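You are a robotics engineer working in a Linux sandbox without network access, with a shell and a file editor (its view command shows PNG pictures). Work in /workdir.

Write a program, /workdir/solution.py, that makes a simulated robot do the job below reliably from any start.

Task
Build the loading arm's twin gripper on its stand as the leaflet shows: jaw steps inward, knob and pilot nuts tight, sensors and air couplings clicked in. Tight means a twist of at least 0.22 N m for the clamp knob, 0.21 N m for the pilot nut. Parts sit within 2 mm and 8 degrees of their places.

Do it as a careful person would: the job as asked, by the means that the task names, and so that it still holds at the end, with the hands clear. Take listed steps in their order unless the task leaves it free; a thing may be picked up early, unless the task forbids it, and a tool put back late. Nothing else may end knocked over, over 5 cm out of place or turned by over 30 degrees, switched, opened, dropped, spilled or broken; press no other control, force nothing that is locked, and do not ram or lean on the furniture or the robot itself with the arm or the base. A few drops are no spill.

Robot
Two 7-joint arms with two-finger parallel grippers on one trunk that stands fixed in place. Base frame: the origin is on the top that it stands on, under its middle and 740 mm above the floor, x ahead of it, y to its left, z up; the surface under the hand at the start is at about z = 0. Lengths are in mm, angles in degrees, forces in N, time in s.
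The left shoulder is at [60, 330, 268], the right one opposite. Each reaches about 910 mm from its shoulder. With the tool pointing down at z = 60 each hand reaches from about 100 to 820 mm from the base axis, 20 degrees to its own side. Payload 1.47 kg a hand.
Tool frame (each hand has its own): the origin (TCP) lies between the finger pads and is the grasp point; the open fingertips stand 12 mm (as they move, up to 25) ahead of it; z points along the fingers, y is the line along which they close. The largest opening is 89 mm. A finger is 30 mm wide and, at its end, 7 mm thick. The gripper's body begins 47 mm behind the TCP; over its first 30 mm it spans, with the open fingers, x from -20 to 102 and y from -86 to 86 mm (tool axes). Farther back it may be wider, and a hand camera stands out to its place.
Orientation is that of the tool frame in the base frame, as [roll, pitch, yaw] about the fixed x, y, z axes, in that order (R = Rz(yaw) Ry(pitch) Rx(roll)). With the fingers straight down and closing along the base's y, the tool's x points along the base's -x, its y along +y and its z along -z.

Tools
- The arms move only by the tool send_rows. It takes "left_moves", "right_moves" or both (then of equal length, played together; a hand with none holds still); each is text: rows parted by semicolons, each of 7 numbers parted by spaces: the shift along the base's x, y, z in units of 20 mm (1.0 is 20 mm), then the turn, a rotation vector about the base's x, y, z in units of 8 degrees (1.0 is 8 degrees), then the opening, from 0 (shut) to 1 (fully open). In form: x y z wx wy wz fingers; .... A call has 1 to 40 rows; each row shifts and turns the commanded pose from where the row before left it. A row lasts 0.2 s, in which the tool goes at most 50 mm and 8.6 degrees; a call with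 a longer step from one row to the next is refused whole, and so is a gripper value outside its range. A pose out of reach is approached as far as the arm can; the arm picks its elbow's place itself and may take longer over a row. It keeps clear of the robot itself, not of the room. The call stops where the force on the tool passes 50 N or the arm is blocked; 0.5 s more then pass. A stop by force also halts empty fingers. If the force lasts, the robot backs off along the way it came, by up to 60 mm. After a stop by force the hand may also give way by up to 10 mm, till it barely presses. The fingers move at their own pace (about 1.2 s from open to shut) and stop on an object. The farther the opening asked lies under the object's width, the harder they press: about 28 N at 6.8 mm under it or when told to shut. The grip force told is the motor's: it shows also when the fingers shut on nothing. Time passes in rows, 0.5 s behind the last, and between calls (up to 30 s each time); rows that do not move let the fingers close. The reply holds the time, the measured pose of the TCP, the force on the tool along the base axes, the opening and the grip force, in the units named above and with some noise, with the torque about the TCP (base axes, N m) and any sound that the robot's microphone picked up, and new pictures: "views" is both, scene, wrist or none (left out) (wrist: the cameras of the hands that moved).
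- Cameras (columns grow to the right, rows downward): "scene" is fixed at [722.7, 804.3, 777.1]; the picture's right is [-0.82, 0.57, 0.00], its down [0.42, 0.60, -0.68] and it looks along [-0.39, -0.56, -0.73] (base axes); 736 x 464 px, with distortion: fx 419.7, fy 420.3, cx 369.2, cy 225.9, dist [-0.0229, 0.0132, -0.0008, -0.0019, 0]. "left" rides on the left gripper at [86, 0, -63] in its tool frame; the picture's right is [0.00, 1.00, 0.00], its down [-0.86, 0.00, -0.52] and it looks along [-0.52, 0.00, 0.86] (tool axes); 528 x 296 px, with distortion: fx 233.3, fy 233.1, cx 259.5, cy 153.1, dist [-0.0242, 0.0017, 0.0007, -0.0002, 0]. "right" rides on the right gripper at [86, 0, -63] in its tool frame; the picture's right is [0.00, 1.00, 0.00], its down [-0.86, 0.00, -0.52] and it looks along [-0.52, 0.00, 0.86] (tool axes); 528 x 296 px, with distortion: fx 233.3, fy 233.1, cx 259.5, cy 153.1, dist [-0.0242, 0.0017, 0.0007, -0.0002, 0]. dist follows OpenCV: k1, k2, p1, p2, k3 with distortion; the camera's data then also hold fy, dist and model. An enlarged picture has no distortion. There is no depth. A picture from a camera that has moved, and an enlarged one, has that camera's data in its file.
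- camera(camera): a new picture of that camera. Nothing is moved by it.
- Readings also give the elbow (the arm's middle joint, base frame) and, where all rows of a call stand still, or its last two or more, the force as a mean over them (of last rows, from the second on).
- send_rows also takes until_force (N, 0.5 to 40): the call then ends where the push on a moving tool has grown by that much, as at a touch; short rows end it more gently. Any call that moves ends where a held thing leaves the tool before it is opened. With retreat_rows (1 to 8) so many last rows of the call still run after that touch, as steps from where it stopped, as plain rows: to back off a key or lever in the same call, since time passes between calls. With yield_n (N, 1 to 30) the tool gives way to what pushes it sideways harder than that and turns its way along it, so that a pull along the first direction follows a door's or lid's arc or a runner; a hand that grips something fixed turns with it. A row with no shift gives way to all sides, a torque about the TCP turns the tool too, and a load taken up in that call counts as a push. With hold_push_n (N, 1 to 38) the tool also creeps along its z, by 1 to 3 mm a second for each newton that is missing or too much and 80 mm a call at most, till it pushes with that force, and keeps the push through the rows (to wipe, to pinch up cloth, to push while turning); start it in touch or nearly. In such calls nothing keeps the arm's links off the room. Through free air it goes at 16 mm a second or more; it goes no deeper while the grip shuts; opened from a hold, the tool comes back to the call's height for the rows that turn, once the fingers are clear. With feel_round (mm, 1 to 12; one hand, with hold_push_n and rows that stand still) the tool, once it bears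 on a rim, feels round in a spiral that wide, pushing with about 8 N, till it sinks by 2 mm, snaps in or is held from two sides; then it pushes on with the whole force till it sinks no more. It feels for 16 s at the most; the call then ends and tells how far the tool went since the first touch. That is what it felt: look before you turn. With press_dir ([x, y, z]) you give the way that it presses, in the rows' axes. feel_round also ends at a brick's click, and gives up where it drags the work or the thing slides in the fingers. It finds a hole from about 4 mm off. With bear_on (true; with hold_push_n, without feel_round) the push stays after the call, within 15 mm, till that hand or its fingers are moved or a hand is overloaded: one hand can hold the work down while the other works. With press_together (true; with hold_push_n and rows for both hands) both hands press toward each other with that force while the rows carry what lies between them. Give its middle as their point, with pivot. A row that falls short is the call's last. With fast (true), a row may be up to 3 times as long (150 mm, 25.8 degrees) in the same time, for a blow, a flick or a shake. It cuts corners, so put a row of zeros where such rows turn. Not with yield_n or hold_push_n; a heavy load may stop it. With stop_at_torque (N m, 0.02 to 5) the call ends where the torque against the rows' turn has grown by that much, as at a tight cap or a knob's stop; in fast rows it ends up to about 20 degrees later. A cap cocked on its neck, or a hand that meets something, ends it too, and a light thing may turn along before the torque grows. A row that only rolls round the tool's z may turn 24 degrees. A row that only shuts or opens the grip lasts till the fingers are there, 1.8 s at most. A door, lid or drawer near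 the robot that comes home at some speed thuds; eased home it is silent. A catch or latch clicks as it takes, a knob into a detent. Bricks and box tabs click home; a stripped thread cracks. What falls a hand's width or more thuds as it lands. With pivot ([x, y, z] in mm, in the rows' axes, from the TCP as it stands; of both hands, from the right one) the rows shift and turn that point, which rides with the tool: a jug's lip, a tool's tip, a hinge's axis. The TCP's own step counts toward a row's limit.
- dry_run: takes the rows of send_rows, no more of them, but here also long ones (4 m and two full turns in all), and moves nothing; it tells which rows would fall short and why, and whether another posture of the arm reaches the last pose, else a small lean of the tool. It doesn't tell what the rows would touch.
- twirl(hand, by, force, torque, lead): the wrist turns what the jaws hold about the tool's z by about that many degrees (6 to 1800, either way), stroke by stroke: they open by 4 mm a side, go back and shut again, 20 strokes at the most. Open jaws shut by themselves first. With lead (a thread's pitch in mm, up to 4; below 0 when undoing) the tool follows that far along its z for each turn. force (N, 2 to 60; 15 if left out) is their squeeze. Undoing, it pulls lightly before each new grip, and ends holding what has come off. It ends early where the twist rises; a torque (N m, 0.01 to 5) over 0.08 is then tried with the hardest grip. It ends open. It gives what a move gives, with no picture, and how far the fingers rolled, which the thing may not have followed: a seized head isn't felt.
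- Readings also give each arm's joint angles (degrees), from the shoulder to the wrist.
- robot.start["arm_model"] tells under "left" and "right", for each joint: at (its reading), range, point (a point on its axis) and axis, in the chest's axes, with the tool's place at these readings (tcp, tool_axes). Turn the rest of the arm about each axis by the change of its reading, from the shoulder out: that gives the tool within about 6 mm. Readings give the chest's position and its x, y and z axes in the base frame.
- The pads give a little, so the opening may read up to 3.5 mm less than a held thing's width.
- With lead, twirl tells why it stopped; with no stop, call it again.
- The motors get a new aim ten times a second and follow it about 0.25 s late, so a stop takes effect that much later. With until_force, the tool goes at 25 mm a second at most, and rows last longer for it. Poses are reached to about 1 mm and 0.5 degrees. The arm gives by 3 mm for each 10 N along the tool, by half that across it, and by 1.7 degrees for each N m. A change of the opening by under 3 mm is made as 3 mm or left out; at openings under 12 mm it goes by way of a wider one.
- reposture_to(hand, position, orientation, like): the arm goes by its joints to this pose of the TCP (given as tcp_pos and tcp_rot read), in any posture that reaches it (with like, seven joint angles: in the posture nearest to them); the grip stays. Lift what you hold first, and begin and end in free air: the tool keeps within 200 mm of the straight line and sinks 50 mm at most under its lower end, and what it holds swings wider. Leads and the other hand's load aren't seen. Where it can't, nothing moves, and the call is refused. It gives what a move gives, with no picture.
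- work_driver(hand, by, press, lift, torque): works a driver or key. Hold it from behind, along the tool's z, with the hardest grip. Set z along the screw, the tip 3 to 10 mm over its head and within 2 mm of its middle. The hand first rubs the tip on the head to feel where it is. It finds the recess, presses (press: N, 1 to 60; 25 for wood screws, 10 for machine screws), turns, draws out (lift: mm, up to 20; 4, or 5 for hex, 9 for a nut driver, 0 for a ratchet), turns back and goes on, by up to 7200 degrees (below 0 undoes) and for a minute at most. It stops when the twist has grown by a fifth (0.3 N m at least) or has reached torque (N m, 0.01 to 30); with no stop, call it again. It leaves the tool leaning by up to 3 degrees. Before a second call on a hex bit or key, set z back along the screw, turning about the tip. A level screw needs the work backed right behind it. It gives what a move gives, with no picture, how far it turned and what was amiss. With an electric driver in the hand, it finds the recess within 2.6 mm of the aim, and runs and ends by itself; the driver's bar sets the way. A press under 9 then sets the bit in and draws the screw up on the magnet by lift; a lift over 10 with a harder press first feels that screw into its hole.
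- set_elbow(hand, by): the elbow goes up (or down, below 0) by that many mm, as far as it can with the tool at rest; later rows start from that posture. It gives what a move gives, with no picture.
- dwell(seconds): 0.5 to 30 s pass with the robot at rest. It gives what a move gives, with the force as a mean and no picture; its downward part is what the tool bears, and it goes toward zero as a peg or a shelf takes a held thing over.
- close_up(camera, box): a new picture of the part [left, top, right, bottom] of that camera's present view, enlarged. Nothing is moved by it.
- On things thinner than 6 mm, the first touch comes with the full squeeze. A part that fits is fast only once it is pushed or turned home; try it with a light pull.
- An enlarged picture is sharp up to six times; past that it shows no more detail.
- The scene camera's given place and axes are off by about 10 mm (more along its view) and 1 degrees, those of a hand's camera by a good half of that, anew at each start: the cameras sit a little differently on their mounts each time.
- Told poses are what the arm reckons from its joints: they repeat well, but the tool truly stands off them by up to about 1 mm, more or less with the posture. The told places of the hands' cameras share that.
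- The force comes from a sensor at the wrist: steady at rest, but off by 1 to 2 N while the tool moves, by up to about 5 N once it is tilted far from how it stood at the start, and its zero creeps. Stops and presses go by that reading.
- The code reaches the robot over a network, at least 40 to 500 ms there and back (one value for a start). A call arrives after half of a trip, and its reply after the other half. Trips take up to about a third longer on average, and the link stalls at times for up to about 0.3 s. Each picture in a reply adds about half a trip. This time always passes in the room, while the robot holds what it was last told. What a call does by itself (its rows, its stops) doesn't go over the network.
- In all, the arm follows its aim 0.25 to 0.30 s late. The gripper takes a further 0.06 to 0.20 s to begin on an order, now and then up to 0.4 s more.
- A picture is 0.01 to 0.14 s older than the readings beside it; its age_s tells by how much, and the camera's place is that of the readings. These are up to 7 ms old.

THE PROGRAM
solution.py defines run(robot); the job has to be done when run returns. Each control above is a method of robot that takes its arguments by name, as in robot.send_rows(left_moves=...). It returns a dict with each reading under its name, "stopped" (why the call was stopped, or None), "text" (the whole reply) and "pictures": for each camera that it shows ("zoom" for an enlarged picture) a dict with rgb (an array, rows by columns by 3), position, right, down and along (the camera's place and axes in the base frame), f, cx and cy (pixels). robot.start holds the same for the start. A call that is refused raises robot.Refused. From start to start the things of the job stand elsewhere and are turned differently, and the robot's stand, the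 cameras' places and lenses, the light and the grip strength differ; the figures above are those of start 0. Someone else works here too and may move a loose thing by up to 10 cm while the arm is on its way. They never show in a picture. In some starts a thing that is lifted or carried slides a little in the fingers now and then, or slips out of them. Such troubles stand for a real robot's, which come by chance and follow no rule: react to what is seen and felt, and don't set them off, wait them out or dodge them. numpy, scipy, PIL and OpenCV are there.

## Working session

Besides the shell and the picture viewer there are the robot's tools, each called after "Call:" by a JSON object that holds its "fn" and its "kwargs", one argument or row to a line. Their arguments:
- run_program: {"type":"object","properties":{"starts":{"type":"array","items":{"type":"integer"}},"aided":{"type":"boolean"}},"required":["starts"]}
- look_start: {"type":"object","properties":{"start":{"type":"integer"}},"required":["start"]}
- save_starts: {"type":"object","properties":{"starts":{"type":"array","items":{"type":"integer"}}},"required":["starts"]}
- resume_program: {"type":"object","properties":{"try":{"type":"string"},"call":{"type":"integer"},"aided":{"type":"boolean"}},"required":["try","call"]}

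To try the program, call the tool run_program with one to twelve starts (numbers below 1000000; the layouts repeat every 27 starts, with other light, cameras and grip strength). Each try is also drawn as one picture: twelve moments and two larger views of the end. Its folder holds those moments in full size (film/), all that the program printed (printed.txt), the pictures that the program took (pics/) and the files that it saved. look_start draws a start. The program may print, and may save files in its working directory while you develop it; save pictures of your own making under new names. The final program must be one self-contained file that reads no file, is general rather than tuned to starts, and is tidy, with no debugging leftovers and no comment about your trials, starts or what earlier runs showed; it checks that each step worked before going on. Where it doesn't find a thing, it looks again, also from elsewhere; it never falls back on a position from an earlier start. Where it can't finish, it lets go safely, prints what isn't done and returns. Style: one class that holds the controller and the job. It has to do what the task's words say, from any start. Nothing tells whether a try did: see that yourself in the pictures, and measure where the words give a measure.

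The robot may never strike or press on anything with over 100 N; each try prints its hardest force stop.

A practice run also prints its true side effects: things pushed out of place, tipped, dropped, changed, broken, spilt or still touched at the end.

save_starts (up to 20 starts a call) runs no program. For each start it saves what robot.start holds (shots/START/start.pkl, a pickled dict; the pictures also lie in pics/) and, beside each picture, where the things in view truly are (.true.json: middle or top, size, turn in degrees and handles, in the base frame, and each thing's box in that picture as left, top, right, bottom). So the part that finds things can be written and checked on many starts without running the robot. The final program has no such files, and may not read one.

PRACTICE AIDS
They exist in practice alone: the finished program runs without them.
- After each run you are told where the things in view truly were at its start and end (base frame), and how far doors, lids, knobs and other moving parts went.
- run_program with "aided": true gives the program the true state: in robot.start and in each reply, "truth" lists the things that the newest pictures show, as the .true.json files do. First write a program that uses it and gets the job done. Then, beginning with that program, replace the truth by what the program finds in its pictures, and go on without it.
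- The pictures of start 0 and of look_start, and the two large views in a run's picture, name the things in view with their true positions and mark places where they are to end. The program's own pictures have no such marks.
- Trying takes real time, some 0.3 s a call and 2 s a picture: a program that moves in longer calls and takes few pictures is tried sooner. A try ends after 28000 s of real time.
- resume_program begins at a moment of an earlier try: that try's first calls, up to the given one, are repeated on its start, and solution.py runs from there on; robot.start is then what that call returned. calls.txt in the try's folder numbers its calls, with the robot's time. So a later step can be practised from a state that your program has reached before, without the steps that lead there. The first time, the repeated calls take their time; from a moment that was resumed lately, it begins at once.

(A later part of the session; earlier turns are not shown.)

```bash
cd /workdir; cat src/m_controller.py | head -420
```

```text
# ---------------------------------------------------------------- the controller and the job

BIG_THINGS = {'bar': 'blue', 'rack': 'white', 'rest': 'wood'}
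TWIST = 0.3                 # N m, with a margin over what counts as tight
LEAD = 2.6                  # mm a turn


class Setback(Exception):
    """A step did not go as planned."""


class GripperBuilder:
    """Drives the two arms and builds the twin gripper."""

    def __init__(self, robot):
        self.robot = robot
        self.readings = dict(robot.start)
        self.start_pictures = robot.start['pictures']
        self.aim = {hand: self.tool(hand) for hand in HANDS}    # the commanded poses
        self.arrivals = dict.fromkeys(HANDS, 1)                 # how many readings each aim rests on
        self.opening = dict.fromkeys(HANDS, FULL_OPENING)
        self.mounts = {}                                        # the cameras' measured places on the tools
        self.bench = self.stand = None
        self.main = self.side = self.hand = None                # the assembling, the helping and the working hand
        self.things = []                                        # what lies on the bench
        self.built = []                                         # the steps that are done
        self.held = None
        self.lost = []                                          # places round which something has to be sought
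        self.shunned = []                                       # hands and tool poses that have failed
        self.random = np.random.default_rng(0)

    # ------------------------------------------------------------ moving

    def call(self, control, **arguments):
        try:
            reply = getattr(self.robot, control)(**arguments)
        except self.robot.Refused as refusal:
            raise Setback(f'{control} was refused: {refusal}') from refusal
        self.readings.update(reply)
        return reply

    def tool(self, hand=None):
        hand = hand or self.hand
        return frame(*self.readings[f'{hand}_tcp_pos'], *self.readings[f'{hand}_tcp_rot'])

    def width(self):
        return self.readings[f'{self.hand}_width']

    def joints(self):
        return self.readings[f'{self.hand}_joint angles']

    def reset_aim(self):
        self.aim[self.hand], self.arrivals[self.hand] = self.tool(), 0

    def follow(self, poses, opening=None, **options):
        """Takes the tool through poses that lie a row apart; tells whether it got to the last."""
        hand = self.hand
        if opening is not None:
            self.opening[hand] = opening
        for first in range(0, len(poses), 40):
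            batch = poses[first:first + 40]
            moves = {f'{hand}_moves': rows(self.aim[hand], batch, self.opening[hand])}
            stopped = self.call('send_rows', views='none', **moves, **options)['stopped']
            shift, angle = gap(self.tool(), batch[-1])
            arrived = not stopped and shift < 5 and angle < 3
            if arrived and not options:
                self.arrivals[hand] += 1
                self.aim[hand] = blend(batch[-1], self.tool(), 1 / min(self.arrivals[hand], 4))
            elif arrived and 'hold_push_n' not in options:
                self.aim[hand] = batch[-1]
            else:
                self.reset_aim()
            self.check_hold()
            if not arrived:
                return False
        return True

    def go(self, goal, stride=40.0, **options):
        return self.follow(line(self.aim[self.hand], goal, stride), **options)

    def rise(self, height):
        """Lifts the tool straight up, gently at first."""
        start = self.aim[self.hand]
        return self.follow([raised(start, min(height, h)) for h in (4, 12, *np.arange(28, height + 16, 16))])

    def set_fingers(self, opening):
        self.follow([self.aim[self.hand]], opening)

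    def check_hold(self):
        if self.held and self.width() < self.held['width'] - 5:
            kind, self.held = self.held['kind'], None
            self.lost.append(self.tool()[:3, 3])
            raise Setback(f'the {kind} slipped out of the fingers')

    def assembly(self):
        """The solids of the stand and of what is built on it, in the stand's frame."""
        return MODELS['stand'] + [dict(solid, pose=seat @ solid['pose'])
                                  for kind, seat in self.built for solid in MODELS[kind]]

    def fixtures(self):
        """Bounding shapes of the robot's trunk, the leaflet, the wall and the stand with all on it."""
        return np.vstack([bounds(TRUNK, frame()), *OWN_BASE.values(), bounds(SURROUNDINGS, self.bench),
                          bounds(self.assembly(), self.stand)])

    def obstacles(self, hand, but=None):
        """Bounding shapes of all that a hand and its arm must keep clear of."""
        idle = other(hand)
        tool, elbow = self.tool(idle), np.array(self.readings[f'{idle}_elbow'])
        if idle == self.hand and self.mounts:
            tool = self.resting_poses(idle)[0]
            elbow = posture(idle, tool)[1]
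        balls = np.array([(0, 0, -40, 90), (80, 0, -80, 45), (0, 0, -140, 70), (0, 0, -230, 65)], float)
        balls[:, :3] = place(tool, balls[:, :3])
        found = posture(idle, tool)
        balls = np.vstack([balls, arm_balls(idle, elbow, found[2] if found else balls[-1, :3])])
        arm = [post(r, z - r, z + r, 'white', x, y) for x, y, z, r in balls]
        return np.vstack([bounds(TRUNK + arm, frame()), OWN_BASE[idle], bounds(SURROUNDINGS, self.bench),
                          bounds(self.assembly(), self.stand)]
                         + [thing['boxes'] for thing in self.things if thing is not but])

    def travel(self, goals, opening=None):
        """Takes the hand by a free way to the first of the goals that it can get to; tells whether it did."""
        hand = self.hand
        bar_known = self.built or self.known('bar') or self.held
        unseen = bounds([block(-2000, 2000, -2000, 2000, -50, 47 if bar_known else 110, 'white')], frame())
        boxes = np.vstack([self.obstacles(hand), unseen])
        balls = np.vstack([hand_balls(round(width)) for width in (self.width(), opening or self.width())])
        if self.held:
            points = place(self.held['pose'], part_points(self.held['kind']))
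            balls = np.vstack([balls, np.c_[points, np.zeros(len(points))]])
        for goal in goals:
            poses = route(hand, self.aim[hand], self.joints()[6], goal, balls, boxes)
            if poses:
                self.arrivals[hand] = 0
                arrived = self.follow(poses, opening)
                self.lift_elbow()
                if arrived:
                    return True
        return False

    def lift_elbow(self):
        """Brings the elbow back over the arm, where the arm's model expects it."""
        if abs(self.joints()[2]) > 25:
            self.call('set_elbow', hand=self.hand, by=250)
            self.reset_aim()

    def unwind(self):
        """Turns the hand's camera away from its own arm, which leaves the wrist free both ways."""
        terms = arm_terms(self.hand, self.tool(), 0)
        goal = arm_pose(self.hand, [terms[0], np.clip(terms[1], 260, 520), max(terms[2], 340), 0, 0, 0])
        angles = Rotation.from_matrix(goal[:3, :3]).as_euler('xyz', degrees=True)
        self.call('reposture_to', hand=self.hand, position=goal[:3, 3].tolist(), orientation=angles.tolist(),
                  like=posture(self.hand, goal)[0].tolist())
        self.reset_aim()

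    def resting_poses(self, hand):
        """Poses that fold an arm up high; first those away from the other arm, the stand and the wall."""
        def merit(pose):
            wall = min(420 - place(inverse(self.bench), pose[:3, 3])[1], 130)
            return 10 * wall + gap(pose, self.bench)[0] + np.linalg.norm(pose[:3, 3] - SHOULDERS[other(hand)])

        return sorted((arm_pose(hand, [bearing, 380, 740, 0, -70, 0]) for bearing in range(-90, 91, 15)),
                      key=merit, reverse=True)

    def park(self):
        if not self.travel(self.resting_poses(self.hand)):
            raise Setback(f'the {self.hand} arm finds no way to rest')

    def use(self, hand):
        """Gets the other arm out of the way and a hand ready to work."""
        if hand != self.hand:
            self.park()
            self.hand = hand
        if hand not in self.mounts:
            self.calibrate()

    # ------------------------------------------------------------ looking

    def look(self, point=None, zoom=1.0, middle=None):
        """An enlarged picture from the hand's camera, about a point or a pixel."""
        wide, mount = self.start_pictures[self.hand], self.mounts.get(self.hand, CAMERA_MOUNT)
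        size = np.array(wide['rgb'].shape[1::-1], float)
        if point is not None:
            local = place(inverse(self.tool() @ mount), point)
            middle = [wide['cx'], wide['cy']] + wide['f'] * local[:2] / max(local[2], 1)
        corner = np.clip((size / 2 if middle is None else middle) - size / zoom / 2, 0, size - size / zoom)
        box = np.r_[corner, corner + size / zoom].tolist()
        picture = self.call('close_up', camera=self.hand, box=box)['pictures']['zoom']
        tool, opening = self.tool(), self.width()
        fingers = bounds(finger_solids(opening) + knuckle_solids(opening), tool)
        return dict(view_of(picture, tool @ mount, fingers), tool=tool, opening=opening)

    def find_stand(self):
        """Finds the stand roughly in the scene's picture; the leaflet stands on its far side."""
        picture = self.start_pictures['scene']
        for _ in range(3):
            view = with_evidence(view_of(picture, camera_pose(picture), NOTHING), np.zeros(3))
            for pose in rough_poses([view], 'stand', 'green')[:1]:
                self.stand = self.bench = pose
                self.main, self.side = sorted(HANDS, key=lambda hand: place(inverse(self.bench), SHOULDERS[hand])[1])
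                return
            picture = self.call('camera', camera='scene')['pictures']['scene']
        raise Setback('the stand is not in sight')

    def calibrate(self):
        """Measures the camera's place on the hand, and the stand's, from views of the fingers and the stand."""
        outward = heading(self.stand[:3, 3] - SHOULDERS[self.hand])
        fingers, sights = [], []
        for along, yaw, lean in ((0, 0, 15), (-60, -70, 0), (60, -135, -10), (60, 70, 25), (-60, 135, 5)):
            point = place(self.stand, [along, 0, 20])
            if self.travel([vantage(point, outward + yaw * less, lean + more, distance) for less, more, distance
                            in ((1, 0, 230), (1, -lean, 240), (0.8, -lean, 260), (0.5, 20, 260))], FULL_OPENING):
                fingers.append(self.look(zoom=1.7, middle=(260, 235)))
                sights.append(self.look())
        if not sights:
            raise Setback(f'the {self.hand} hand cannot get over the stand')
        mount = pose_of(np.median([rough_mount(view)[:3, 3] for view in fingers], axis=0), CAMERA_MOUNT[:3, :3])
        views = [with_evidence(dict(view, pose=view['tool'] @ mount), self.stand[:3, 3]) for view in sights]
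        stand = big_thing(views, 'stand', lies_about('stand', self.stand), 45)
        if not stand:
            raise Setback('the stand does not look as expected')
        mount, stand, share = calibrated(mount, fingers, sights, stand['pose'])
        if share < 0.3:
            raise Setback(f'the {self.hand} camera cannot be measured')
        self.mounts[self.hand] = mount
        if self.hand == self.main:
            self.stand = stand
            self.bench = min((stand, stand @ frame(yaw=180)), key=lambda pose: gap(pose, self.bench)[1])

    def on_bench(self, points):
        along, across, _ = place(inverse(self.bench), points).T
        return (along > -600) & (along < 720) & (across > -330) & (across < 440)

    def bench_points(self, spacing):
        """Points all over the free part of the bench."""
        points = place(self.bench, list(itertools.product(
            np.arange(-560, 681, spacing), np.arange(-300, 401, spacing), [10])))
        return points[(distances(self.fixtures(), points).min(0) > 15) & (points[:, 0] > -60)]

    def known(self, kind):
        return [thing for thing in self.things if thing['kind'] == kind]

    def forget(self, things):
        self.things = [thing for thing in self.things if not any(thing is gone for gone in things)]

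    def blockers(self):
        return np.vstack([self.fixtures()] + [thing['boxes'] for thing in self.things if thing['kind'] in BIG_THINGS])

    def take_in_big_things(self, views):
        for kind, colour in BIG_THINGS.items():
            if not self.known(kind) and not (kind == 'bar' and self.built):
                for pose in rough_poses(views, kind, colour, self.blockers()):
                    thing = big_thing(views, kind, lies_about(kind, pose), 18, self.blockers())
                    if thing:
                        self.things.append(thing)
                        break

    def take_in(self, view):
        """Brings the list of loose parts up to date with a view, where it shows them as well as any before."""
        boxes, eye = self.blockers(), view['pose'][:3, 3]
        loose = [thing for thing in self.things if thing['kind'] in COUNTS]
        stale = [thing for thing in loose if shown_share(view, thing['kind'], thing['pose'], boxes) > 0.8
                 and np.linalg.norm(thing['pose'][:3, 3] - eye) < max(250, 1.1 * thing['range'])]
        self.forget(stale)
        kept = [thing for thing in self.things if thing['kind'] in COUNTS]
        self.things += [thing for thing in parts_in(view, boxes, kept, self.on_bench) if thing['shown'] > 0.75]
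        for old in stale:
            if not overlaps(old, np.vstack([NOTHING] + [thing['boxes'] for thing in self.things])):
                again = examined(view, old['kind'], slid(view, old['kind'], old['pose'], 5, True)[1], boxes)
                if convincing(again):
                    self.things.append(again)

    def search(self, points, farthest=560, stops=9):
        """Looks over points of the bench from as few poses as will show them, and takes in what it sees."""
        hand, boxes = self.hand, self.obstacles(self.hand)
        ring = ((260, 280, 0, 0), (260, 280, 25, 0), (400, 280, 18, 0), (520, 260, 18, 0), (620, 260, 30, 0),
                (700, 280, 45, 0), (300, 260, 10, 90), (300, 260, 10, -90))
        poses = [arm_pose(hand, [bearing + self.random.uniform(-8, 8), radius, height, 0, -lean, roll])
                 for bearing in range(-140, 141, 20) for radius, height, lean, roll in ring]
        poses += [vantage(point, heading(point - SHOULDERS[hand]) + self.random.uniform(-130, 130),
                          self.random.uniform(-5, 20), self.random.uniform(0.6, 0.8) * farthest)
                  for point in self.random.choice(points, 60)]
        poses = [pose for pose in poses if clearance(hand, pose, hand_balls(FULL_OPENING), boxes) > 25]
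        covers = np.array([in_sight(pose, points, farthest, boxes) for pose in poses]).reshape(-1, len(points))
        views = []
        while len(views) < 2 * stops and len(poses) and covers.sum(1).max() > len(points) / 120:
            best = np.argmax(covers.sum(1) / [1200 + gap(pose, self.aim[hand])[0] for pose in poses])
            if self.travel([poses[best]], FULL_OPENING):
                covers &= ~covers[best]
                for corner in ((0, 0), (1000, 0)):
                    view = self.look(zoom=1.5, middle=corner)
                    views.append(with_evidence(view, on_plane(view, np.array(view['image'].shape[1::-1]) / 2, 0), boxes))
            covers[best] = False
        self.take_in_big_things(views)
        for view in views:
            self.take_in(view)

    def search_round(self, point, radius=150):
        points = self.bench_points(25)
        points = points[np.hypot(*(points - point)[:, :2].T) < radius]
        if len(points):
            self.search(points, 400, 3)

    def inspect(self, thing):
        """Looks closely at a thing and its neighbours; returns it as it lies now, or None if it has gone."""
        kind, middle = thing['kind'], place(thing['pose'], MIDDLES[thing['kind']])
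        view = with_evidence(self.look(middle, 1.0 if kind == 'bar' else 1.9), middle, self.blockers())
        if kind == 'bar':
            self.forget([thing])
            self.things += filter(None, [big_thing([view], kind, [thing['pose']], 25, self.fixtures())])
        else:
            self.take_in(view)
        near = [found for found in self.known(kind) if found is not thing
                and np.linalg.norm(place(found['pose'], MIDDLES[kind]) - middle) < 12]
        if not near:
            self.forget([thing])
            self.lost.append(middle)
        return near[0] if near else None

    # ------------------------------------------------------------ planning

    def bias(self, hand):
        """A cost for a stance far from where the hand is, or close to one that has failed."""
        def cost(tool):
            shift, angle = gap(raised(tool, STANDOFF), self.aim[hand])
            likeness = [gap(tool, failed) for who, failed in self.shunned if who == hand]
            return (min(shift, 60) / 10 + shift / 100 + min(angle, 30) / 10
                    + sum(8 + 25 * np.exp(-(turned / 40) ** 2) for away, turned in likeness if away < 40))
        return cost

    def takes(self, hand, thing):
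        return stances(hand, thing['kind'], thing['pose'], self.obstacles(hand, thing), STANDOFF, bias=self.bias(hand))

    def seatings(self, kind, seat):
        return stances(self.main, kind, self.stand @ seat, self.obstacles(self.main), ENTRY[kind] + HOVER,
                       SEAT_LEAN.get(kind, 1))

    def free_spots(self, hand, kind):
        """Clear places on the bench that both this hand and the main hand reach well, the best first."""
        points = self.bench_points(30)
        along, across, _ = place(inverse(self.bench), points).T
        room = distances(np.vstack([self.fixtures(), self.obstacles(hand)]), points).min(0)
        room -= np.abs(CORNERS[kind] - MIDDLES[kind]).max()
        away = {h: np.hypot(*(points - SHOULDERS[h])[:, :2].T) for h in HANDS}
        merit = np.minimum(room, 80) - np.abs(away[self.main] - 420) / 8 - np.maximum(away[hand] - 500, 0) / 4
        merit[(room < 20) | (across < -220) | (np.abs(along) > 480)] = -np.inf
        spots = []
        while len(spots) < 5 and merit.max() > -np.inf:
            spots.append(points[merit.argmax()] * [1, 1, 0])
            merit[np.linalg.norm(points - spots[-1], axis=1) < 70] = -np.inf
        return spots

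    def plan_move(self, hand, thing, takes, seatings=None):
        """A plan to lay a thing down in the clear, as near to its usual way as a hand can turn it; or None."""
        kind, boxes, spots = thing['kind'], self.obstacles(hand, thing), self.free_spots(hand, thing['kind'])
        main_boxes = self.obstacles(self.main, thing)
        for roll, pitch in RESTING[kind]:
            plans = []
            for spot, yaw in itertools.product(spots, range(0, period(kind, roll, pitch), 30)):
                goal = rested(kind, frame(0, 0, 0, roll, pitch, yaw)[:3, :3], spot)
                plan = cheapest(kind, takes, stances(hand, kind, goal, boxes, STANDOFF))
                onward = dict(cost=0)
                if plan and seatings and lies_as_usual(kind, goal):
                    onward = cheapest(kind, stances(self.main, kind, goal, main_boxes, STANDOFF), seatings)
                if plan and onward:
                    plans.append(dict(plan, hand=hand, thing=thing, goal=goal, cost=plan['cost'] + onward['cost']))
                if len(plans) > 8:
                    break
            if plans:
                return min(plans, key=lambda plan: plan['cost'])
        return None

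    def plan_for(self, kind, seat):
        """The best plan to take a part to its seat or, failing that, to a better place; or None."""
        seatings, things = self.seatings(kind, seat), self.known(kind)
        takes = [self.takes(self.main, thing) for thing in things]
        plans = [dict(plan, hand=self.main, thing=thing, goal=None) for thing, take in zip(things, takes)
                 for plan in [cheapest(kind, take, seatings)] if plan]
        for hand in (self.hand, other(self.hand)):
            for thing in things:
                if min([np.inf] + [plan['cost'] - 45 * (plan['goal'] is not None) for plan in plans]) > 90:
                    plan = self.plan_move(hand, thing, self.takes(hand, thing), seatings)
                    plans += [dict(plan, cost=plan['cost'] + 20)] if plan else []
        return min(plans, key=lambda plan: plan['cost'], default=None)

    def plan_room(self, kind):
        """A plan to move a neighbour away from a part that cannot be taken; or None."""
        for thing in self.known(kind):
            for near in self.things:
                if near is not thing and near['kind'] in COUNTS and gap(near['pose'], thing['pose'])[0] < 75:
                    for hand in (self.hand, other(self.hand)):
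                        plan = self.plan_move(hand, near, self.takes(hand, near))
                        if plan:
                            return plan
        return None

    # ------------------------------------------------------------ handling

    def fetch(self, kind, seat):
        """Gets a part into the main hand, held so that it can go to its seat; returns the stances there."""
        seen, searches = None, 0
        for _ in range(30):
            while self.lost:
                self.search_round(self.lost.pop())
            plan = self.plan_for(kind, seat) or self.plan_room(kind)
            if not plan:
                if searches == 4:
                    break
                self.use((self.main, self.side)[searches % 2])
                self.search(self.bench_points(40), (560, 480)[searches > 1])
                searches += 1
                continue
            self.use(plan['hand'])
            over = raised(plan['take']['tool'], STANDOFF)
            if plan['thing'] is not seen or np.greater(gap(over, self.tool()), (15, 25)).any():
                if self.travel([over], FULL_OPENING) or self.travel([over], plan['take']['opening']):
                    seen = self.inspect(plan['thing'])
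                else:
                    self.shunned.append((self.hand, plan['take']['tool']))
                continue
```

```bash
cd /workdir; sed -n 420,610p src/m_controller.py; cat src/f_plan.py
```

```text
                continue
            self.grasp(plan)
            if plan['goal'] is None:
                return plan['puts']
            self.put_down(plan['puts'])
        raise Setback(f'no {kind} can be got')

    def grasp(self, plan):
        """Comes down round a part, shuts the fingers on it and lifts it."""
        thing, tool = plan['thing'], plan['take']['tool']
        kind, grip = thing['kind'], grips(thing['kind'])[plan['grip']]
        self.shunned.append((self.hand, tool))
        over = raised(tool, STANDOFF - 8)
        self.follow(line(self.aim[self.hand], over) + [over] * 4, plan['take']['opening'])
        self.go(tool, 5, until_force=7)
        if gap(self.tool(), tool)[0] > 2.5:
            raise Setback(f'the fingers do not get round the {kind}')
        self.set_fingers(0)
        narrowest = grip['width'] if plan['goal'] is None else min(hold[2] for hold in HOLDS[kind])
        if not narrowest - 4 < self.width() < grip['width'] + 2.5:
            raise Setback(f'the {kind} is not between the pads as planned')
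        self.shunned.pop()
        self.forget([thing])
        missed = place(inverse(self.tool()), tool[:3, 3]) * [1, 0, 1]
        self.held = dict(kind=kind, grip=plan['grip'], width=self.width(), origin=thing['pose'],
                         pose=frame(*missed) @ inverse(grip['pose']))
        self.rise(STANDOFF + 6)

    def let_go(self, opening, height):
        self.held = None
        self.set_fingers(opening)
        self.rise(height)

    def put_down(self, puts):
        """Sets the held part on the bench, by the first of some stances that can be got to."""
        for put in puts[:4]:
            if self.travel([raised(put['tool'], STANDOFF + 6)]):
                self.go(raised(put['tool'], 14), 5, until_force=9)
                self.go(raised(put['tool'], -2), 1.2, until_force=4)
                thing = thing_at(self.held['kind'], self.tool() @ self.held['pose'])
                self.things.append(dict(thing, range=np.inf))
                self.let_go(put['opening'], STANDOFF)
                return
        raise Setback(f'the {self.held["kind"]} cannot be set down')

    def see_held(self, view):
        """Measures how the held part sits in the fingers."""
        kind, pivot = self.held['kind'], frame(z=fingertip(self.width()) - 6)

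        def shifted(change):
            return pivot @ nudged(frame(), change) @ inverse(pivot) @ self.held['pose']

        sight = view, MODELS[kind], view['fingers'], lambda change: (view['tool'] @ shifted(change), view['pose'])
        spread = [0.5, 0.2, 0.3, 0.05, 0.3, 2 if kind == 'body' else 0.05]
        change, shares = fit_edges([sight], spread, [2.5, 2, 1.5, 1, 1, 0.7])
        self.held['pose'] = shifted(change)
        return change, shares[0]

    def see_stand(self, view, blockers=NOTHING):
        """The stand's pose as one view shows it, free of the arm's error there."""
        stand, share = fit_pose([view], self.assembly(), self.stand, [1.5, 1.5, 0.7, 0, 0, 0.15],
                                [2.5, 2, 1.5, 1, 1, 0.7], blockers)
        return stand if share > 0.2 and gap(stand, self.stand)[0] < 3 else self.stand

    def line_up(self, seat, puts):
        """Brings the held part over its seat; returns the stance in which it will be seated."""
        kind = self.held['kind']
        for put in puts[:4]:
            if self.travel([raised(put['tool'], ENTRY[kind] + HOVER)]):
                break
        else:
            raise Setback(f'the {kind} cannot be brought over its seat')
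        part = self.tool() @ self.held['pose']
        spin = min(spins(kind), key=lambda spin: gap(self.stand @ seat @ spin, part)[1])
        view = self.look((part[:3, 3] + self.stand[:3] @ seat[:, 3]) / 2, 1.0 if kind == 'bar' else 1.4)
        self.see_held(view)
        stand = self.see_stand(view, bounds(MODELS[kind], view['tool'] @ self.held['pose']))
        return dict(put, tool=stand @ seat @ spin @ inverse(self.held['pose']))

    def short_of(self, tool):
        return self.tool()[2, 3] - tool[2, 3]

    def press(self, force, rows=3, **options):
        self.follow([self.aim[self.hand]] * rows, hold_push_n=force, press_dir=[0, 0, -1], **options)

    def slide_home(self, kind, tool):
        """Lowers the held part onto its seat, feeling for the way where it catches."""
        self.go(raised(tool, -3.5), 2.5, until_force=12)
        for twist in (0, 0, 1.5, -3, 4.5, -6):
            if self.short_of(tool) < 2.5:
                return
            if twist and len(spins(kind)) <= 3:
                self.go(nudged(self.aim[self.hand], np.array([0, 0, 2, 0, 0, twist / (4 if kind == 'bar' else 1)])))
            else:
                self.press(12, feel_round=3)
            self.go(raised(self.aim[self.hand], -3.5 - self.short_of(tool)), 2.5, until_force=14)
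        if self.short_of(tool) > 2.5:
            raise Setback(f'the {kind} does not go home')

    def screw_home(self, kind, tool):
        """Sets the held part on its thread and turns it till it is tight."""
        self.go(raised(tool, ENTRY[kind] - 5), 1.5, until_force=5)
        if self.short_of(tool) > ENTRY[kind] + 2.5:
            raise Setback(f'the {kind} does not meet its thread')
        self.held = None
        for _ in range(4):
            reply = self.call('twirl', hand=self.hand, by=1800, force=20, torque=TWIST, lead=LEAD)
            self.reset_aim()
            self.opening[self.hand] = self.width()
            if reply['stopped'] or self.short_of(tool) < 1:
                return

    def click_home(self, kind, tool):
        """Pushes the held plug into its socket till it clicks."""
        self.go(raised(tool, -2), 1.5, until_force=10)
        if self.short_of(tool) > 7:
            self.press(12, feel_round=3)
        self.press(30, 15)
        if self.short_of(tool) > 2.5:
            raise Setback(f'the {kind} does not go home')

    def check_seated(self, kind, seat):
        """How far a part is seen to be off its seat."""
        view = self.look(place(self.stand @ seat, MIDDLES[kind]), 1.0 if kind == 'bar' else 1.8)
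        stand = self.see_stand(view, bounds(MODELS[kind], self.stand @ seat))
        pose, share = fit_pose([view], MODELS[kind], stand @ seat, [0.5, 0.5, 2, 1, 1, 3], [3, 2, 1.5, 1, 1, 0.7],
                               bounds(self.assembly(), stand))
        return gap(pose, stand @ seat), share

    def recover(self):
        """Backs out after a setback, and lays down what the hand still holds."""
        if not self.held:
            self.set_fingers(max(self.opening[self.hand], self.width() + 8))
        self.rise(max(10, 165 - self.tool()[2, 3]))
        if self.held:
            kind, boxes = self.held['kind'], self.obstacles(self.hand)
            goals = [self.held['origin']] + [pose_of(spot + self.held['origin'][2, 3] * UP, self.held['origin'][:3, :3])
                                             for spot in self.free_spots(self.hand, kind)]
            self.put_down([put for goal in goals
                           for put in stances(self.hand, kind, goal, boxes, STANDOFF)[1](self.held['grip'])[:2]])

    def fit(self, kind, seat):
        """One step of the leaflet."""
        put = self.line_up(seat, self.fetch(kind, seat))
        origin = self.held['origin']
        self.go(raised(put['tool'], ENTRY[kind] + 6), 8)
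        home = self.screw_home if kind in SCREWS else self.click_home if kind in PLUGS else self.slide_home
        home(kind, put['tool'])
        self.let_go(max(put['opening'], self.width()), ENTRY[kind] + HOVER + 10)
        self.check_seated(kind, seat)
        self.built.append((kind, seat))
        if kind == 'bar':
            self.lost.append(origin[:3, 3])

    def prepare(self):
        self.find_stand()
        for self.hand in (self.main, self.side):
            self.unwind()
        self.use(self.main)
        self.search(self.bench_points(40))

    def build(self):
        for kind, seat in STEPS[len(self.built):]:
            for attempt in range(5):
                try:
                    if attempt:
                        self.recover()
                    self.fit(kind, seat)
                    break
                except Setback as setback:
                    print(f'Setback: {setback}.')
            else:
                raise Setback(f'the {kind} could not be fitted')

    def run(self):
        self.prepare()
        self.build()
        self.park()


def run(robot):
    GripperBuilder(robot).run()
# ---------------------------------------------------------------- the leaflet's steps and the ways to hold a part

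# Each part and its seat in the stand's frame, in the leaflet's order.
STEPS = ([('bar', frame(z=BAR_SEAT)), ('knob', frame(z=BAR_TOP))]
         + [('body', frame(rod, 0, BAR_TOP)) for rod in RODS]
         + [('piston', frame(rod, 0, 52.2)) for rod in RODS]
         + [('jaw', frame(rod, 0, 65.5, yaw=slot) @ frame(25.15)) for rod in RODS for slot in SLOTS]
         + [('cover', frame(rod, 0, 75.8)) for rod in RODS]
         + [('nut', frame(rod, 0, 99.8)) for rod in RODS]
         + [('coupling', frame(x, -SOCKET_Y, 30)) for x in (-SOCKET_X, SOCKET_X)]
         + [('sensor', frame(x, SOCKET_Y, 30)) for x in (-SOCKET_X, SOCKET_X)])
SCREWS, PLUGS = ('knob', 'nut'), ('coupling', 'sensor')

# How far over its seat a part first meets what guides it, and how far the tool may lean there.
ENTRY = {'bar': 28, 'knob': 16, 'body': 74, 'piston': 62, 'jaw': 10, 'cover': 38, 'nut': 14,
         'coupling': 10, 'sensor': 10}
SEAT_LEAN = {'bar': 12, 'coupling': 42, 'sensor': 42}
STANDOFF = 62.0             # the height from which a hand looks at a part before it takes it
HOVER = 22.0                # and over the entry, from which it looks at the seat

# Where the pads can take a part: the point between them, the tool's turn there, the width, and what it costs.
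ACROSS, ALONG, UPRIGHT = frame(roll=180), frame(roll=180, yaw=90), frame(roll=90)
HOLDS = {
    'bar': [((0, 0, 12), ACROSS, 58, 0)] + [((x, 0, 6), frame(roll=180 + skew), 58 + bool(skew), 25 + 2 * abs(skew))
                                            for x in (-31, 31) for skew in (0, -10, 10, -17, 17)],
    'knob': [((0, 0, 21), ACROSS, 35, 0)],
    'body': [((0, 7, 27), ALONG, 58, 0)],
    'piston': [((0, 0, 36), ACROSS, 16, 0), ((0, 0, 11), ACROSS, 21, 20)],
    'jaw': [((8, 0, 21.5), ACROSS, 12, 0), ((0, 0, 6.5), ALONG, 26, 20), ((10, 0, 14.4), UPRIGHT, 29, 40)]
    + [((0, 0, 6.5), frame(roll=180, yaw=side * skew), width, 45)
       for skew, width in ((22, 21), (45, 27), (68, 29)) for side in (-1, 1)],
    'cover': [((0, 0, 19), ACROSS, 26, 0), ((0, 0, 2.3), ACROSS, 48, 20)],
    'nut': [((0, 0, 12), ACROSS, 27, 0)],
    'coupling': [((0, 0, 28), ACROSS, 13, 0)],
    'sensor': [((0, 0, 32), ACROSS, 13, 0)],
}
# Where that point can lie on a pad: across it, back from its tip, and what that costs.
PAD_SPOTS = [(0, 9, 0), (0, 5.5, 6), (0, 4, 12)] + [
    (side * across, depth, cost) for side in (-1, 1) for across, depth, cost in ((9, 6, 10), (11, 4, 16), (12, 3, 26))]


def spins(kind):
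    """The turns about its own axis that leave a part as it is."""
    count = {'bar': 1, 'jaw': 1, 'body': 3}.get(kind, 24)
    return np.array([frame(yaw=360 * i / count) for i in range(count)])


@functools.lru_cache(maxsize=None)
def grips(kind):
    """The ways to hold a kind of part: the tool's pose in the part's frame, the width and a cost."""
    found, boxes = [], bounds(MODELS[kind], frame())
    flips = (0,) if len(spins(kind)) > 3 else (0, 180)
    for point, closing, width, hold_cost in HOLDS[kind]:
        tip, bulk = fingertip(width), hand_balls(width)[hand_balls(width)[:, 3] > 1]
        pads = [(x, side * (width / 2 + 1), tip - z) for x in range(-15, 16, 3) for z in range(0, 38, 3)
                for side in (-1, 1)]
        for flip, angle, (across, depth, cost) in itertools.product(flips, range(0, 360, 10), PAD_SPOTS):
            if kind in SCREWS and across and not angle:
                continue
            pose = frame(*point) @ closing @ frame(pitch=angle, yaw=flip) @ frame(across, 0, depth - tip)
            if ((distances(boxes, place(pose, bulk[:, :3])) - bulk[:, 3]).min() > 0
                    and not within(MODELS[kind], place(pose, pads)).any()):
                found.append(dict(pose=pose, width=width, cost=hold_cost + cost))
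    return found


@functools.lru_cache(maxsize=None)
def part_points(kind):
    """Points spread through a part, to keep it clear of other things."""
    return np.vstack([place(solid['pose'], list(itertools.product(*(
        np.linspace(low, high, int((high - low) / 18) + 2) for low, high in zip(solid['low'], solid['high'])))))
        for solid in MODELS[kind] if solid['colour']])


def stance(hand, tool, width, rise, boxes):
    """The cost of coming straight down to a pose, and the opening to do it with; None if it can't be done."""
    closed = hand_balls(width)
    if (place(tool, closed[:, :3])[:, 2] - 1.25 * closed[:, 3]).min() < 0.9:
        return None
    found = posture(hand, tool)
    if found is None:
        return None
    options = []
    for slack, cost in ((10, 0), (5, 8)):
        balls, room = np.vstack([closed, hand_balls(width + slack)]), 7.0
        for height in (0, rise, rise / 4, rise / 2):
            room = min(room, clearance(hand, raised(tool, height), balls, boxes))
            if room < 0.7:
                break
        else:
            options.append((cost + 4 * (7 - room) + (found[0][6] / 70) ** 2 + (found[0][4] / 40) ** 2, width + slack))
        if room > 4:
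            break
    return min(options, default=None)


def stances(hand, kind, pose, boxes, rise, steepest=66, bias=lambda tool: 0):
    """How a hand can stand at a part: the least cost for each grip, and a function that ranks a grip's stances."""
    tools = pose @ spins(kind) @ np.array([grip['pose'] for grip in grips(kind)])[:, None]
    lean = np.degrees(np.arccos(np.clip(-tools[..., 2, 2], -1, 1)))
    askew = np.degrees(np.arcsin(np.minimum(np.abs(tools[..., 2, 1]), 1)))
    least = np.where((lean <= steepest) & (askew < (30 if kind == 'bar' else 8)), lean ** 2 / 100 + askew, np.inf)

    @functools.lru_cache(maxsize=None)
    def ranked(number):
        options = []
        for tool, cost in zip(tools[number], least[number]):
            found = cost < np.inf and stance(hand, tool, grips(kind)[number]['width'], rise, boxes)
            if found:
                options.append(dict(tool=tool, cost=cost + found[0] + bias(tool), opening=found[1]))
        return sorted(options, key=lambda option: option['cost'])

    return least.min(1), ranked


def cheapest(kind, start, end):
    """The best grip for taking a part from one set of stances to another, with its stances; or None."""
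    costs = np.array([grip['cost'] for grip in grips(kind)])
    floor, found = costs + start[0] + end[0], []
    for number in np.argsort(floor):
        if len(found) == 5 or floor[number] >= min([np.inf] + [plan['cost'] for plan in found]):
            break
        if start[1](number) and end[1](number):
            take, puts = start[1](number)[0], end[1](number)
            found.append(dict(grip=number, take=take, puts=puts, cost=costs[number] + take['cost'] + puts[0]['cost']))
    return min(found, key=lambda plan: plan['cost'], default=None)
```

```bash
cd /workdir; cat src/a_geometry.py src/b_models.py
```

```text
"""Builds the twin gripper on its stand, in the order of the leaflet.

Things are found by matching solid models against the hand cameras' pictures. Every move is
checked against a model of the bench, and every step is checked by feel and by sight.
Lengths are in mm and angles in degrees; a pose is a 4 x 4 matrix.
"""
import functools
import itertools

import cv2
import numpy as np
from scipy.spatial.transform import Rotation

# ---------------------------------------------------------------- poses

UP = np.array([0.0, 0.0, 1.0])


def turn(vector):
    return cv2.Rodrigues(np.radians(np.asarray(vector, float)))[0]


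def turn_vector(rotation):
    return np.degrees(Rotation.from_matrix(rotation).as_rotvec())


def frame(x=0.0, y=0.0, z=0.0, roll=0.0, pitch=0.0, yaw=0.0):
    (cr, cp, cy), (sr, sp, sy) = (f(np.radians([roll, pitch, yaw])) for f in (np.cos, np.sin))
    return np.array([[cy * cp, cy * sp * sr - sy * cr, cy * sp * cr + sy * sr, x],
                     [sy * cp, sy * sp * sr + cy * cr, sy * sp * cr - cy * sr, y],
                     [-sp, cp * sr, cp * cr, z],
                     [0.0, 0.0, 0.0, 1.0]])


def pose_of(position, rotation):
    pose = np.eye(4)
    pose[:3, :3], pose[:3, 3] = rotation, position
    return pose


def inverse(pose):
    return pose_of(-pose[:3, :3].T @ pose[:3, 3], pose[:3, :3].T)


def place(pose, points):
    return np.asarray(points, float) @ pose[:3, :3].T + pose[:3, 3]


def nudged(pose, change):
    """The pose shifted by change[:3] and turned about its origin by change[3:], in outer axes."""
    return pose_of(pose[:3, 3] + change[:3], turn(change[3:6]) @ pose[:3, :3])


def raised(pose, height):
    return pose_of(pose[:3, 3] + height * UP, pose[:3, :3])


def gap(a, b):
    """The shift and the turn between two poses."""
    cosine = (np.trace(a[:3, :3].T @ b[:3, :3]) - 1) / 2
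    return np.linalg.norm(a[:3, 3] - b[:3, 3]), np.degrees(np.arccos(np.clip(cosine, -1, 1)))


def tilt(pose):
    return np.degrees(np.arccos(np.clip(pose[2, 2], -1, 1)))


def heading(vector):
    return np.degrees(np.arctan2(vector[1], vector[0]))


def wrapped(angle):
    return (angle + 180) % 360 - 180


def unit(vector):
    return vector / (np.linalg.norm(vector, axis=-1, keepdims=True) + 1e-12)


def blend(start, end, share):
    return nudged(start, share * np.r_[end[:3, 3] - start[:3, 3], turn_vector(end[:3, :3] @ start[:3, :3].T)])


def line(start, end, stride=40.0, swing=8.0):
    """Poses on the straight way from start (left out) to end."""
    shift, angle = gap(start, end)
    count = max(1, int(np.ceil(max(shift / stride, angle / swing))))
    return [blend(start, end, (i + 1) / count) for i in range(count)]


# ---------------------------------------------------------------- solids

def lathe(profile, colour, x=0.0, y=0.0, pose=None):
    """A turned solid given by (radius, height) pairs; without a colour it is a hole."""
    profile = np.array(profile, float)
    radius, low, high = profile[:, 0].max(), profile[0, 1], profile[-1, 1]
    ring = np.exp(1j * np.linspace(0, 2 * np.pi, 16, endpoint=False))
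    corners = [(r * c.real, r * c.imag, z) for r, z in profile for c in ring]
    return dict(round=True, shape=profile, colour=colour, corners=np.array(corners),
                pose=frame(x, y) if pose is None else pose,
                low=np.array([-radius, -radius, low]), high=np.array([radius, radius, high]))


def prism(outline, low, high, colour, pose=None):
    """A solid raised from a convex, anticlockwise outline."""
    outline = np.array(outline, float)
    corners = np.array([(x, y, z) for z in (low, high) for x, y in outline])
    return dict(round=False, shape=outline, colour=colour, corners=corners,
                pose=frame() if pose is None else pose, low=corners.min(0), high=corners.max(0))


def block(x0, x1, y0, y1, low, high, colour, pose=None, corner=0.0):
    outline = [(x0 + corner, y0), (x1 - corner, y0), (x1, y0 + corner), (x1, y1 - corner),
               (x1 - corner, y1), (x0 + corner, y1), (x0, y1 - corner), (x0, y0 + corner)]
    return prism(outline if corner else outline[::2], low, high, colour, pose)


def post(radius, low, high, colour, x=0.0, y=0.0, chamfer=0.0):
    top = [(radius, high - chamfer), (radius - chamfer, high)] if chamfer else [(radius, high)]
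    return lathe([(radius, low)] + top, colour, x, y)


def hole(radius, low, high, x=0.0, y=0.0, chamfer=0.7):
    return post(radius, low, high, None, x, y) if not chamfer else lathe(
        [(radius, low), (radius, high - chamfer), (radius + chamfer, high)], None, x, y)


def bounds(solids, pose):
    """The bounding boxes and cylinders of solids, one row each: pose inverse, half size, round."""
    rows = [np.r_[inverse(pose @ s['pose'] @ frame(*(s['low'] + s['high']) / 2))[:3].ravel(),
                  (s['high'] - s['low']) / 2, s['round']] for s in solids if s['colour']]
    return np.array(rows).reshape(-1, 16)


def in_bounds_axes(boxes, points):
    maps = boxes[:, :12].reshape(-1, 3, 4)
    return points @ maps[:, :, :3].transpose(0, 2, 1) + maps[:, None, :, 3]


def distances(boxes, points):
    """The signed distance from each bounding shape (rows) to each point (columns)."""
    local = np.abs(in_bounds_axes(boxes, points))
    rounds = boxes[:, 15] > 0
    local[rounds, :, 0] = np.hypot(local[rounds, :, 0], local[rounds, :, 1])
    local[rounds, :, 1] = -1e3
    local -= boxes[:, None, 12:15]
    return np.linalg.norm(np.maximum(local, 0), axis=2) + np.minimum(local.max(2), 0)


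def hidden_by(boxes, points, eye):
    """Which points have one of the bounding shapes between them and the eye."""
    if not len(boxes) or not len(points):
        return np.zeros(len(points), bool)
    start = in_bounds_axes(boxes, points)
    way = in_bounds_axes(boxes, eye[None]) - start + 1e-9
    half = boxes[:, None, 12:15]
    ends = np.stack([(-half - start) / way, (half - start) / way])
    enter, leave = ends.min(0).max(2), ends.max(0).min(2)
    a, b = (way[..., :2] ** 2).sum(2), (start[..., :2] * way[..., :2]).sum(2)
    root = np.sqrt(np.maximum(b * b - a * ((start[..., :2] ** 2).sum(2) - half[..., 0] ** 2), 0))
    rounds = boxes[:, 15:] > 0
    enter = np.where(rounds, np.maximum(enter, (-b - root) / a), enter)
    leave = np.where(rounds, np.minimum(leave, (-b + root) / a), leave)
    return (np.minimum(leave, 1) - np.maximum(enter, 0) > 0.006).any(0)


def within(solids, points, skin=0.15):
    """Which points lie in the material of a model; holes count after the solids before them."""
    full = np.zeros(len(points), bool)
    for solid in solids:
        margin = skin if solid['colour'] else -skin
        local = place(inverse(solid['pose']), points)
        near = np.flatnonzero(((local > solid['low'] + margin)
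                               & (local < solid['high'] - margin)).all(1))
        local, shape = local[near], solid['shape']
        if solid['round']:
            hit = np.hypot(*local[:, :2].T) < np.interp(local[:, 2], *shape.T[::-1]) - margin
        else:
            inward = unit(np.roll(shape, -1, 0) - shape)[:, ::-1] * [-1, 1]
            hit = (local[:, :2] @ inward.T - (shape * inward).sum(1) > margin).all(1)
        full[near[hit]] = bool(solid['colour'])
    return full


def edge_points(solids, eye, spacing):
    """Points on the edges and outlines of a model that the eye sees, and their directions."""
    points, directions = [], []
    for solid in solids:
        shape, lines, arcs = solid['shape'], [], []
        if solid['round']:
            x, y, z = place(inverse(solid['pose']), eye)
            for radius, height in shape:
                count = max(10, int(2 * np.pi * radius / spacing))
                ring = np.exp(2j * np.pi * np.arange(count) / count)
                arcs.append(np.c_[radius * ring.real, radius * ring.imag, np.full(count, height),
                                  -ring.imag, ring.real, np.zeros(count)])
            for (r0, z0), (r1, z1) in zip(shape, shape[1:]):
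                cosine = (r0 + (r1 - r0) * (z - z0) / (z1 - z0)) / (np.hypot(x, y) + 1e-9)
                if solid['colour'] and abs(cosine) < 1:
                    for angle in np.arctan2(y, x) + np.arccos(cosine) * np.array([1, -1]):
                        c, s = np.cos(angle), np.sin(angle)
                        lines.append((r0 * c, r0 * s, z0, r1 * c, r1 * s, z1))
        else:
            low, high = solid['low'][2], solid['high'][2]
            sides = unit(np.roll(shape, -1, 0) - shape)
            for a, b, bend in zip(shape, np.roll(shape, -1, 0), (sides * np.roll(sides, 1, 0)).sum(1)):
                lines += [(*a, low, *b, low), (*a, high, *b, high)] + [(*a, low, *a, high)] * int(bend < 0.8)
        if lines:
            start, way = np.hsplit(np.array(lines), 2)
            way = way - start
            counts = np.round(np.linalg.norm(way, axis=1) / spacing).astype(int)
            index = np.repeat(np.arange(len(lines)), counts)
            share = (np.arange(len(index)) - (np.cumsum(counts) - counts)[index] + 0.5) / counts[index]
            arcs.append(np.c_[start[index] + share[:, None] * way[index], unit(way[index])])
        found = np.vstack(arcs)
        points.append(place(solid['pose'], found[:, :3]))
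        directions.append(found[:, 3:] @ solid['pose'][:3, :3].T)
    points, directions = np.vstack(points), np.vstack(directions)
    for steps in (np.array([0.4, 0.9, 1.6, 2.6]), np.r_[4:20:2.0, 20:64:4.0]):
        rays = points[:, None] + steps[:, None] * unit(eye - points)[:, None]
        seen = ~within(solids, rays.reshape(-1, 3)).reshape(-1, len(steps)).any(1)
        points, directions = points[seen], directions[seen]
    return points, directions


# ---------------------------------------------------------------- the things of the job

BAR_SEAT = 28.0             # heights over the bench, on the stand
BAR_TOP = 40.0
RODS = (-85.0, 85.0)
SLOTS = (90.0, 210.0, 330.0)
SOCKET_X, SOCKET_Y = 146.0, 15.0
RACK_TOP = 15.5
RACK_HOLES = {'sensor': (-60.0, -20.0), 'coupling': (20.0, 60.0)}


def polar(radius, angle):
    return radius * np.cos(np.radians(angle)), radius * np.sin(np.radians(angle))


def stand_model():
    solids = [block(-149.6, 149.6, -47.7, 47.7, 0, 10, 'green'), post(30, 10, 27.4, 'blue'),
              post(4, 28, 56, 'grey', chamfer=1), block(-120.3, -29.9, -45.8, -34.4, 10, 10.1, 'white'),
              post(4, 28, 39, 'grey', -36, chamfer=1), post(3, 28, 39, 'grey', 36, chamfer=1)]
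    for side in (frame(), frame(yaw=180)):
        solids += [block(29, 140, -8, 8, 10, 27.7, 'green', side),
                   block(106.2, 129.8, -23.8, 23.8, 10, 27.7, 'green', side)]
    return solids


def bar_model():
    solids = [block(-161.8, 161.8, -28.9, 28.9, 0, 11.9, 'blue', corner=5),
              hole(4.3, 0, 11.9), hole(4.2, 0, 11.9, -36), hole(3.2, 0, 11.9, 36)]
    for rod in RODS:
        solids.append(post(4, 11.9, 85.8, 'grey', rod, chamfer=1))
        solids += [post(2.7, 11.9, 17.4, 'grey', rod + x, y, 0.8) for x, y in (polar(20, a) for a in SLOTS)]
    for x in (-SOCKET_X, SOCKET_X):
        solids += [post(9.6, 11.9, 12, 'yellow', x, SOCKET_Y), hole(5.25, 0, 12, x, SOCKET_Y),
                   post(9.6, 11.9, 12, 'white', x, -SOCKET_Y), hole(3.75, 0, 12, x, -SOCKET_Y)]
    return solids


def body_model():
    solids = [lathe([(29, 0), (29, 12), (29, 25.4)], 'grey')]
    land = [polar(29, a) for a in np.linspace(-47, 47, 14)] + [polar(13.2, 30.5), polar(13.2, -30.5)]
    for angle in SLOTS:
        solids += [prism(land, 25.4, 35.6, 'grey', frame(yaw=angle + 60)),
                   block(27.5, 34, -5.8, 5.8, 17.6, 25.4, 'grey', frame(yaw=angle)),
                   post(2.45, 25.4, 33.6, 'grey', *polar(18.55, angle), 0.8)]
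    return solids + [hole(11, 12, 25.4, chamfer=0), hole(4.4, 0, 12)]


def rack_model():
    holes = [hole(radius, 3, RACK_TOP, x, chamfer=0.5)
             for kind, radius in (('sensor', 5.2), ('coupling', 3.65)) for x in RACK_HOLES[kind]]
    return [block(-85, 85, -18, 18, 0, RACK_TOP, 'white', corner=4)] + holes


MODELS = {
    'stand': stand_model(),
    'rack': rack_model(),
    'rest': [block(-110, -90, -38, 38, 0, 12, 'wood'), block(90, 110, -38, 38, 0, 12, 'wood'),
             block(-90, 90, -8, 8, 0, 6, 'wood')],
    'bar': bar_model(),
    'knob': [post(10, 0, 10, 'black'), post(17.6, 10, 32, 'black', chamfer=1), hole(4.3, 0, 32, chamfer=1.2)],
    'body': body_model(),
    'piston': [lathe([(9.8, 0), (10.4, 0.6), (10.4, 21.6), (9.8, 22.2)], 'yellow'),
               post(7.9, 22.2, 44.9, 'yellow', chamfer=0.7), hole(4.4, 0, 44.9)],
    'jaw': [block(-13, 12.9, -5.9, 5.9, 0, 9.6, 'black'), block(0.2, 12.9, -5.9, 5.9, 9.6, 17.8, 'black'),
            block(7.4, 12.9, -5.9, 5.9, 17.8, 28.8, 'black'), hole(2.75, 0, 9.6, -6.6, chamfer=0.6)],
    'cover': [post(24, 0, 4.6, 'red', chamfer=0.75), post(13, 4.6, 23.8, 'red', chamfer=0.75),
              hole(8.3, 0, 23.8)],
    'nut': [lathe([(12.4, 0), (13.7, 1.5), (13.7, 20.3), (12.4, 21.8)], 'grey'), hole(4.3, 0, 21.8, chamfer=1.5)],
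    'coupling': [lathe([(2.7, 0), (3.4, 0.8), (3.4, 10)], 'yellow'), post(8, 10, 15, 'yellow'),
                 post(6.5, 15, 34, 'white'), post(7, 34, 38, 'blue', chamfer=0.8)],
    'sensor': [lathe([(4.1, 0), (4.9, 0.8), (4.9, 9.9)], 'grey'), post(8, 9.9, 13.9, 'grey'),
               post(6.5, 13.9, 35.9, 'yellow'), post(6.5, 35.9, 43.7, 'black', chamfer=1.5)],
}

# How many of each loose part there are, and the ways (roll, pitch) in which it can lie, the usual one first.
COUNTS = {'knob': 1, 'body': 2, 'piston': 2, 'jaw': 6, 'cover': 2, 'nut': 2, 'coupling': 2, 'sensor': 2}
RESTING = {
    'bar': [(0, 0)],
    'knob': [(0, 0), (0, 180), (0, 90)],
    'body': [(0, 0), (0, 180), (90, 0)],
    'piston': [(0, 0), (0, 90), (0, 180)],
    'jaw': [(0, 0), (90, 0), (-90, 0), (0, 90), (0, -136.7)],
    'cover': [(0, 0), (0, 180), (0, 120)],
    'nut': [(0, 0), (0, 90)],
    'coupling': [(0, 93.5), (0, 180)],
    'sensor': [(0, 93), (0, 180)],
}
CORNERS = {kind: np.vstack([place(solid['pose'], solid['corners']) for solid in solids if solid['colour']])
           for kind, solids in MODELS.items()}
MIDDLES = {kind: np.array([0, 0, corners[:, 2].max() / 2]) for kind, corners in CORNERS.items()}


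def rested(kind, rotation, spot):
    """The pose of a thing with that rotation whose middle is over a spot, and which touches the spot's level."""
    middle = rotation @ MIDDLES[kind]
    return pose_of([spot[0] - middle[0], spot[1] - middle[1], spot[2] - (CORNERS[kind] @ rotation[2]).min()], rotation)


def period(kind, roll, pitch):
    """The turn on the bench after which a part that lies that way looks the same."""
    return 360 if kind in ('bar', 'jaw') or (roll + pitch) % 180 else 120 if kind == 'body' else 1


@functools.lru_cache(maxsize=None)
def attitudes(kind):
    """The rotations in which a loose part is sought."""
    return [frame(0, 0, 0, *way, yaw)[:3, :3] for way in RESTING[kind] for yaw in range(0, period(kind, *way), 15)]


def thing_at(kind, pose):
    return dict(kind=kind, pose=pose, boxes=bounds(MODELS[kind], pose))


def lies_as_usual(kind, pose):
    return frame(0, 0, 0, *RESTING[kind][0])[2, :3] @ pose[2, :3] > 0.95


# The leaflet on its easel and the wall behind it, in the stand's frame.
SURROUNDINGS = [block(-208, 208, 0, 345, -8, 0, 'white', frame(0, 247, 0, roll=66)),
                block(-208, 208, 247, 435, 0, 3, 'white'), block(-110, 110, 290, 460, 0, 90, 'white'),
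                block(-110, 110, 340, 460, 0, 220, 'white'), block(-1500, 1500, 452, 700, -50, 1500, 'white')]
```

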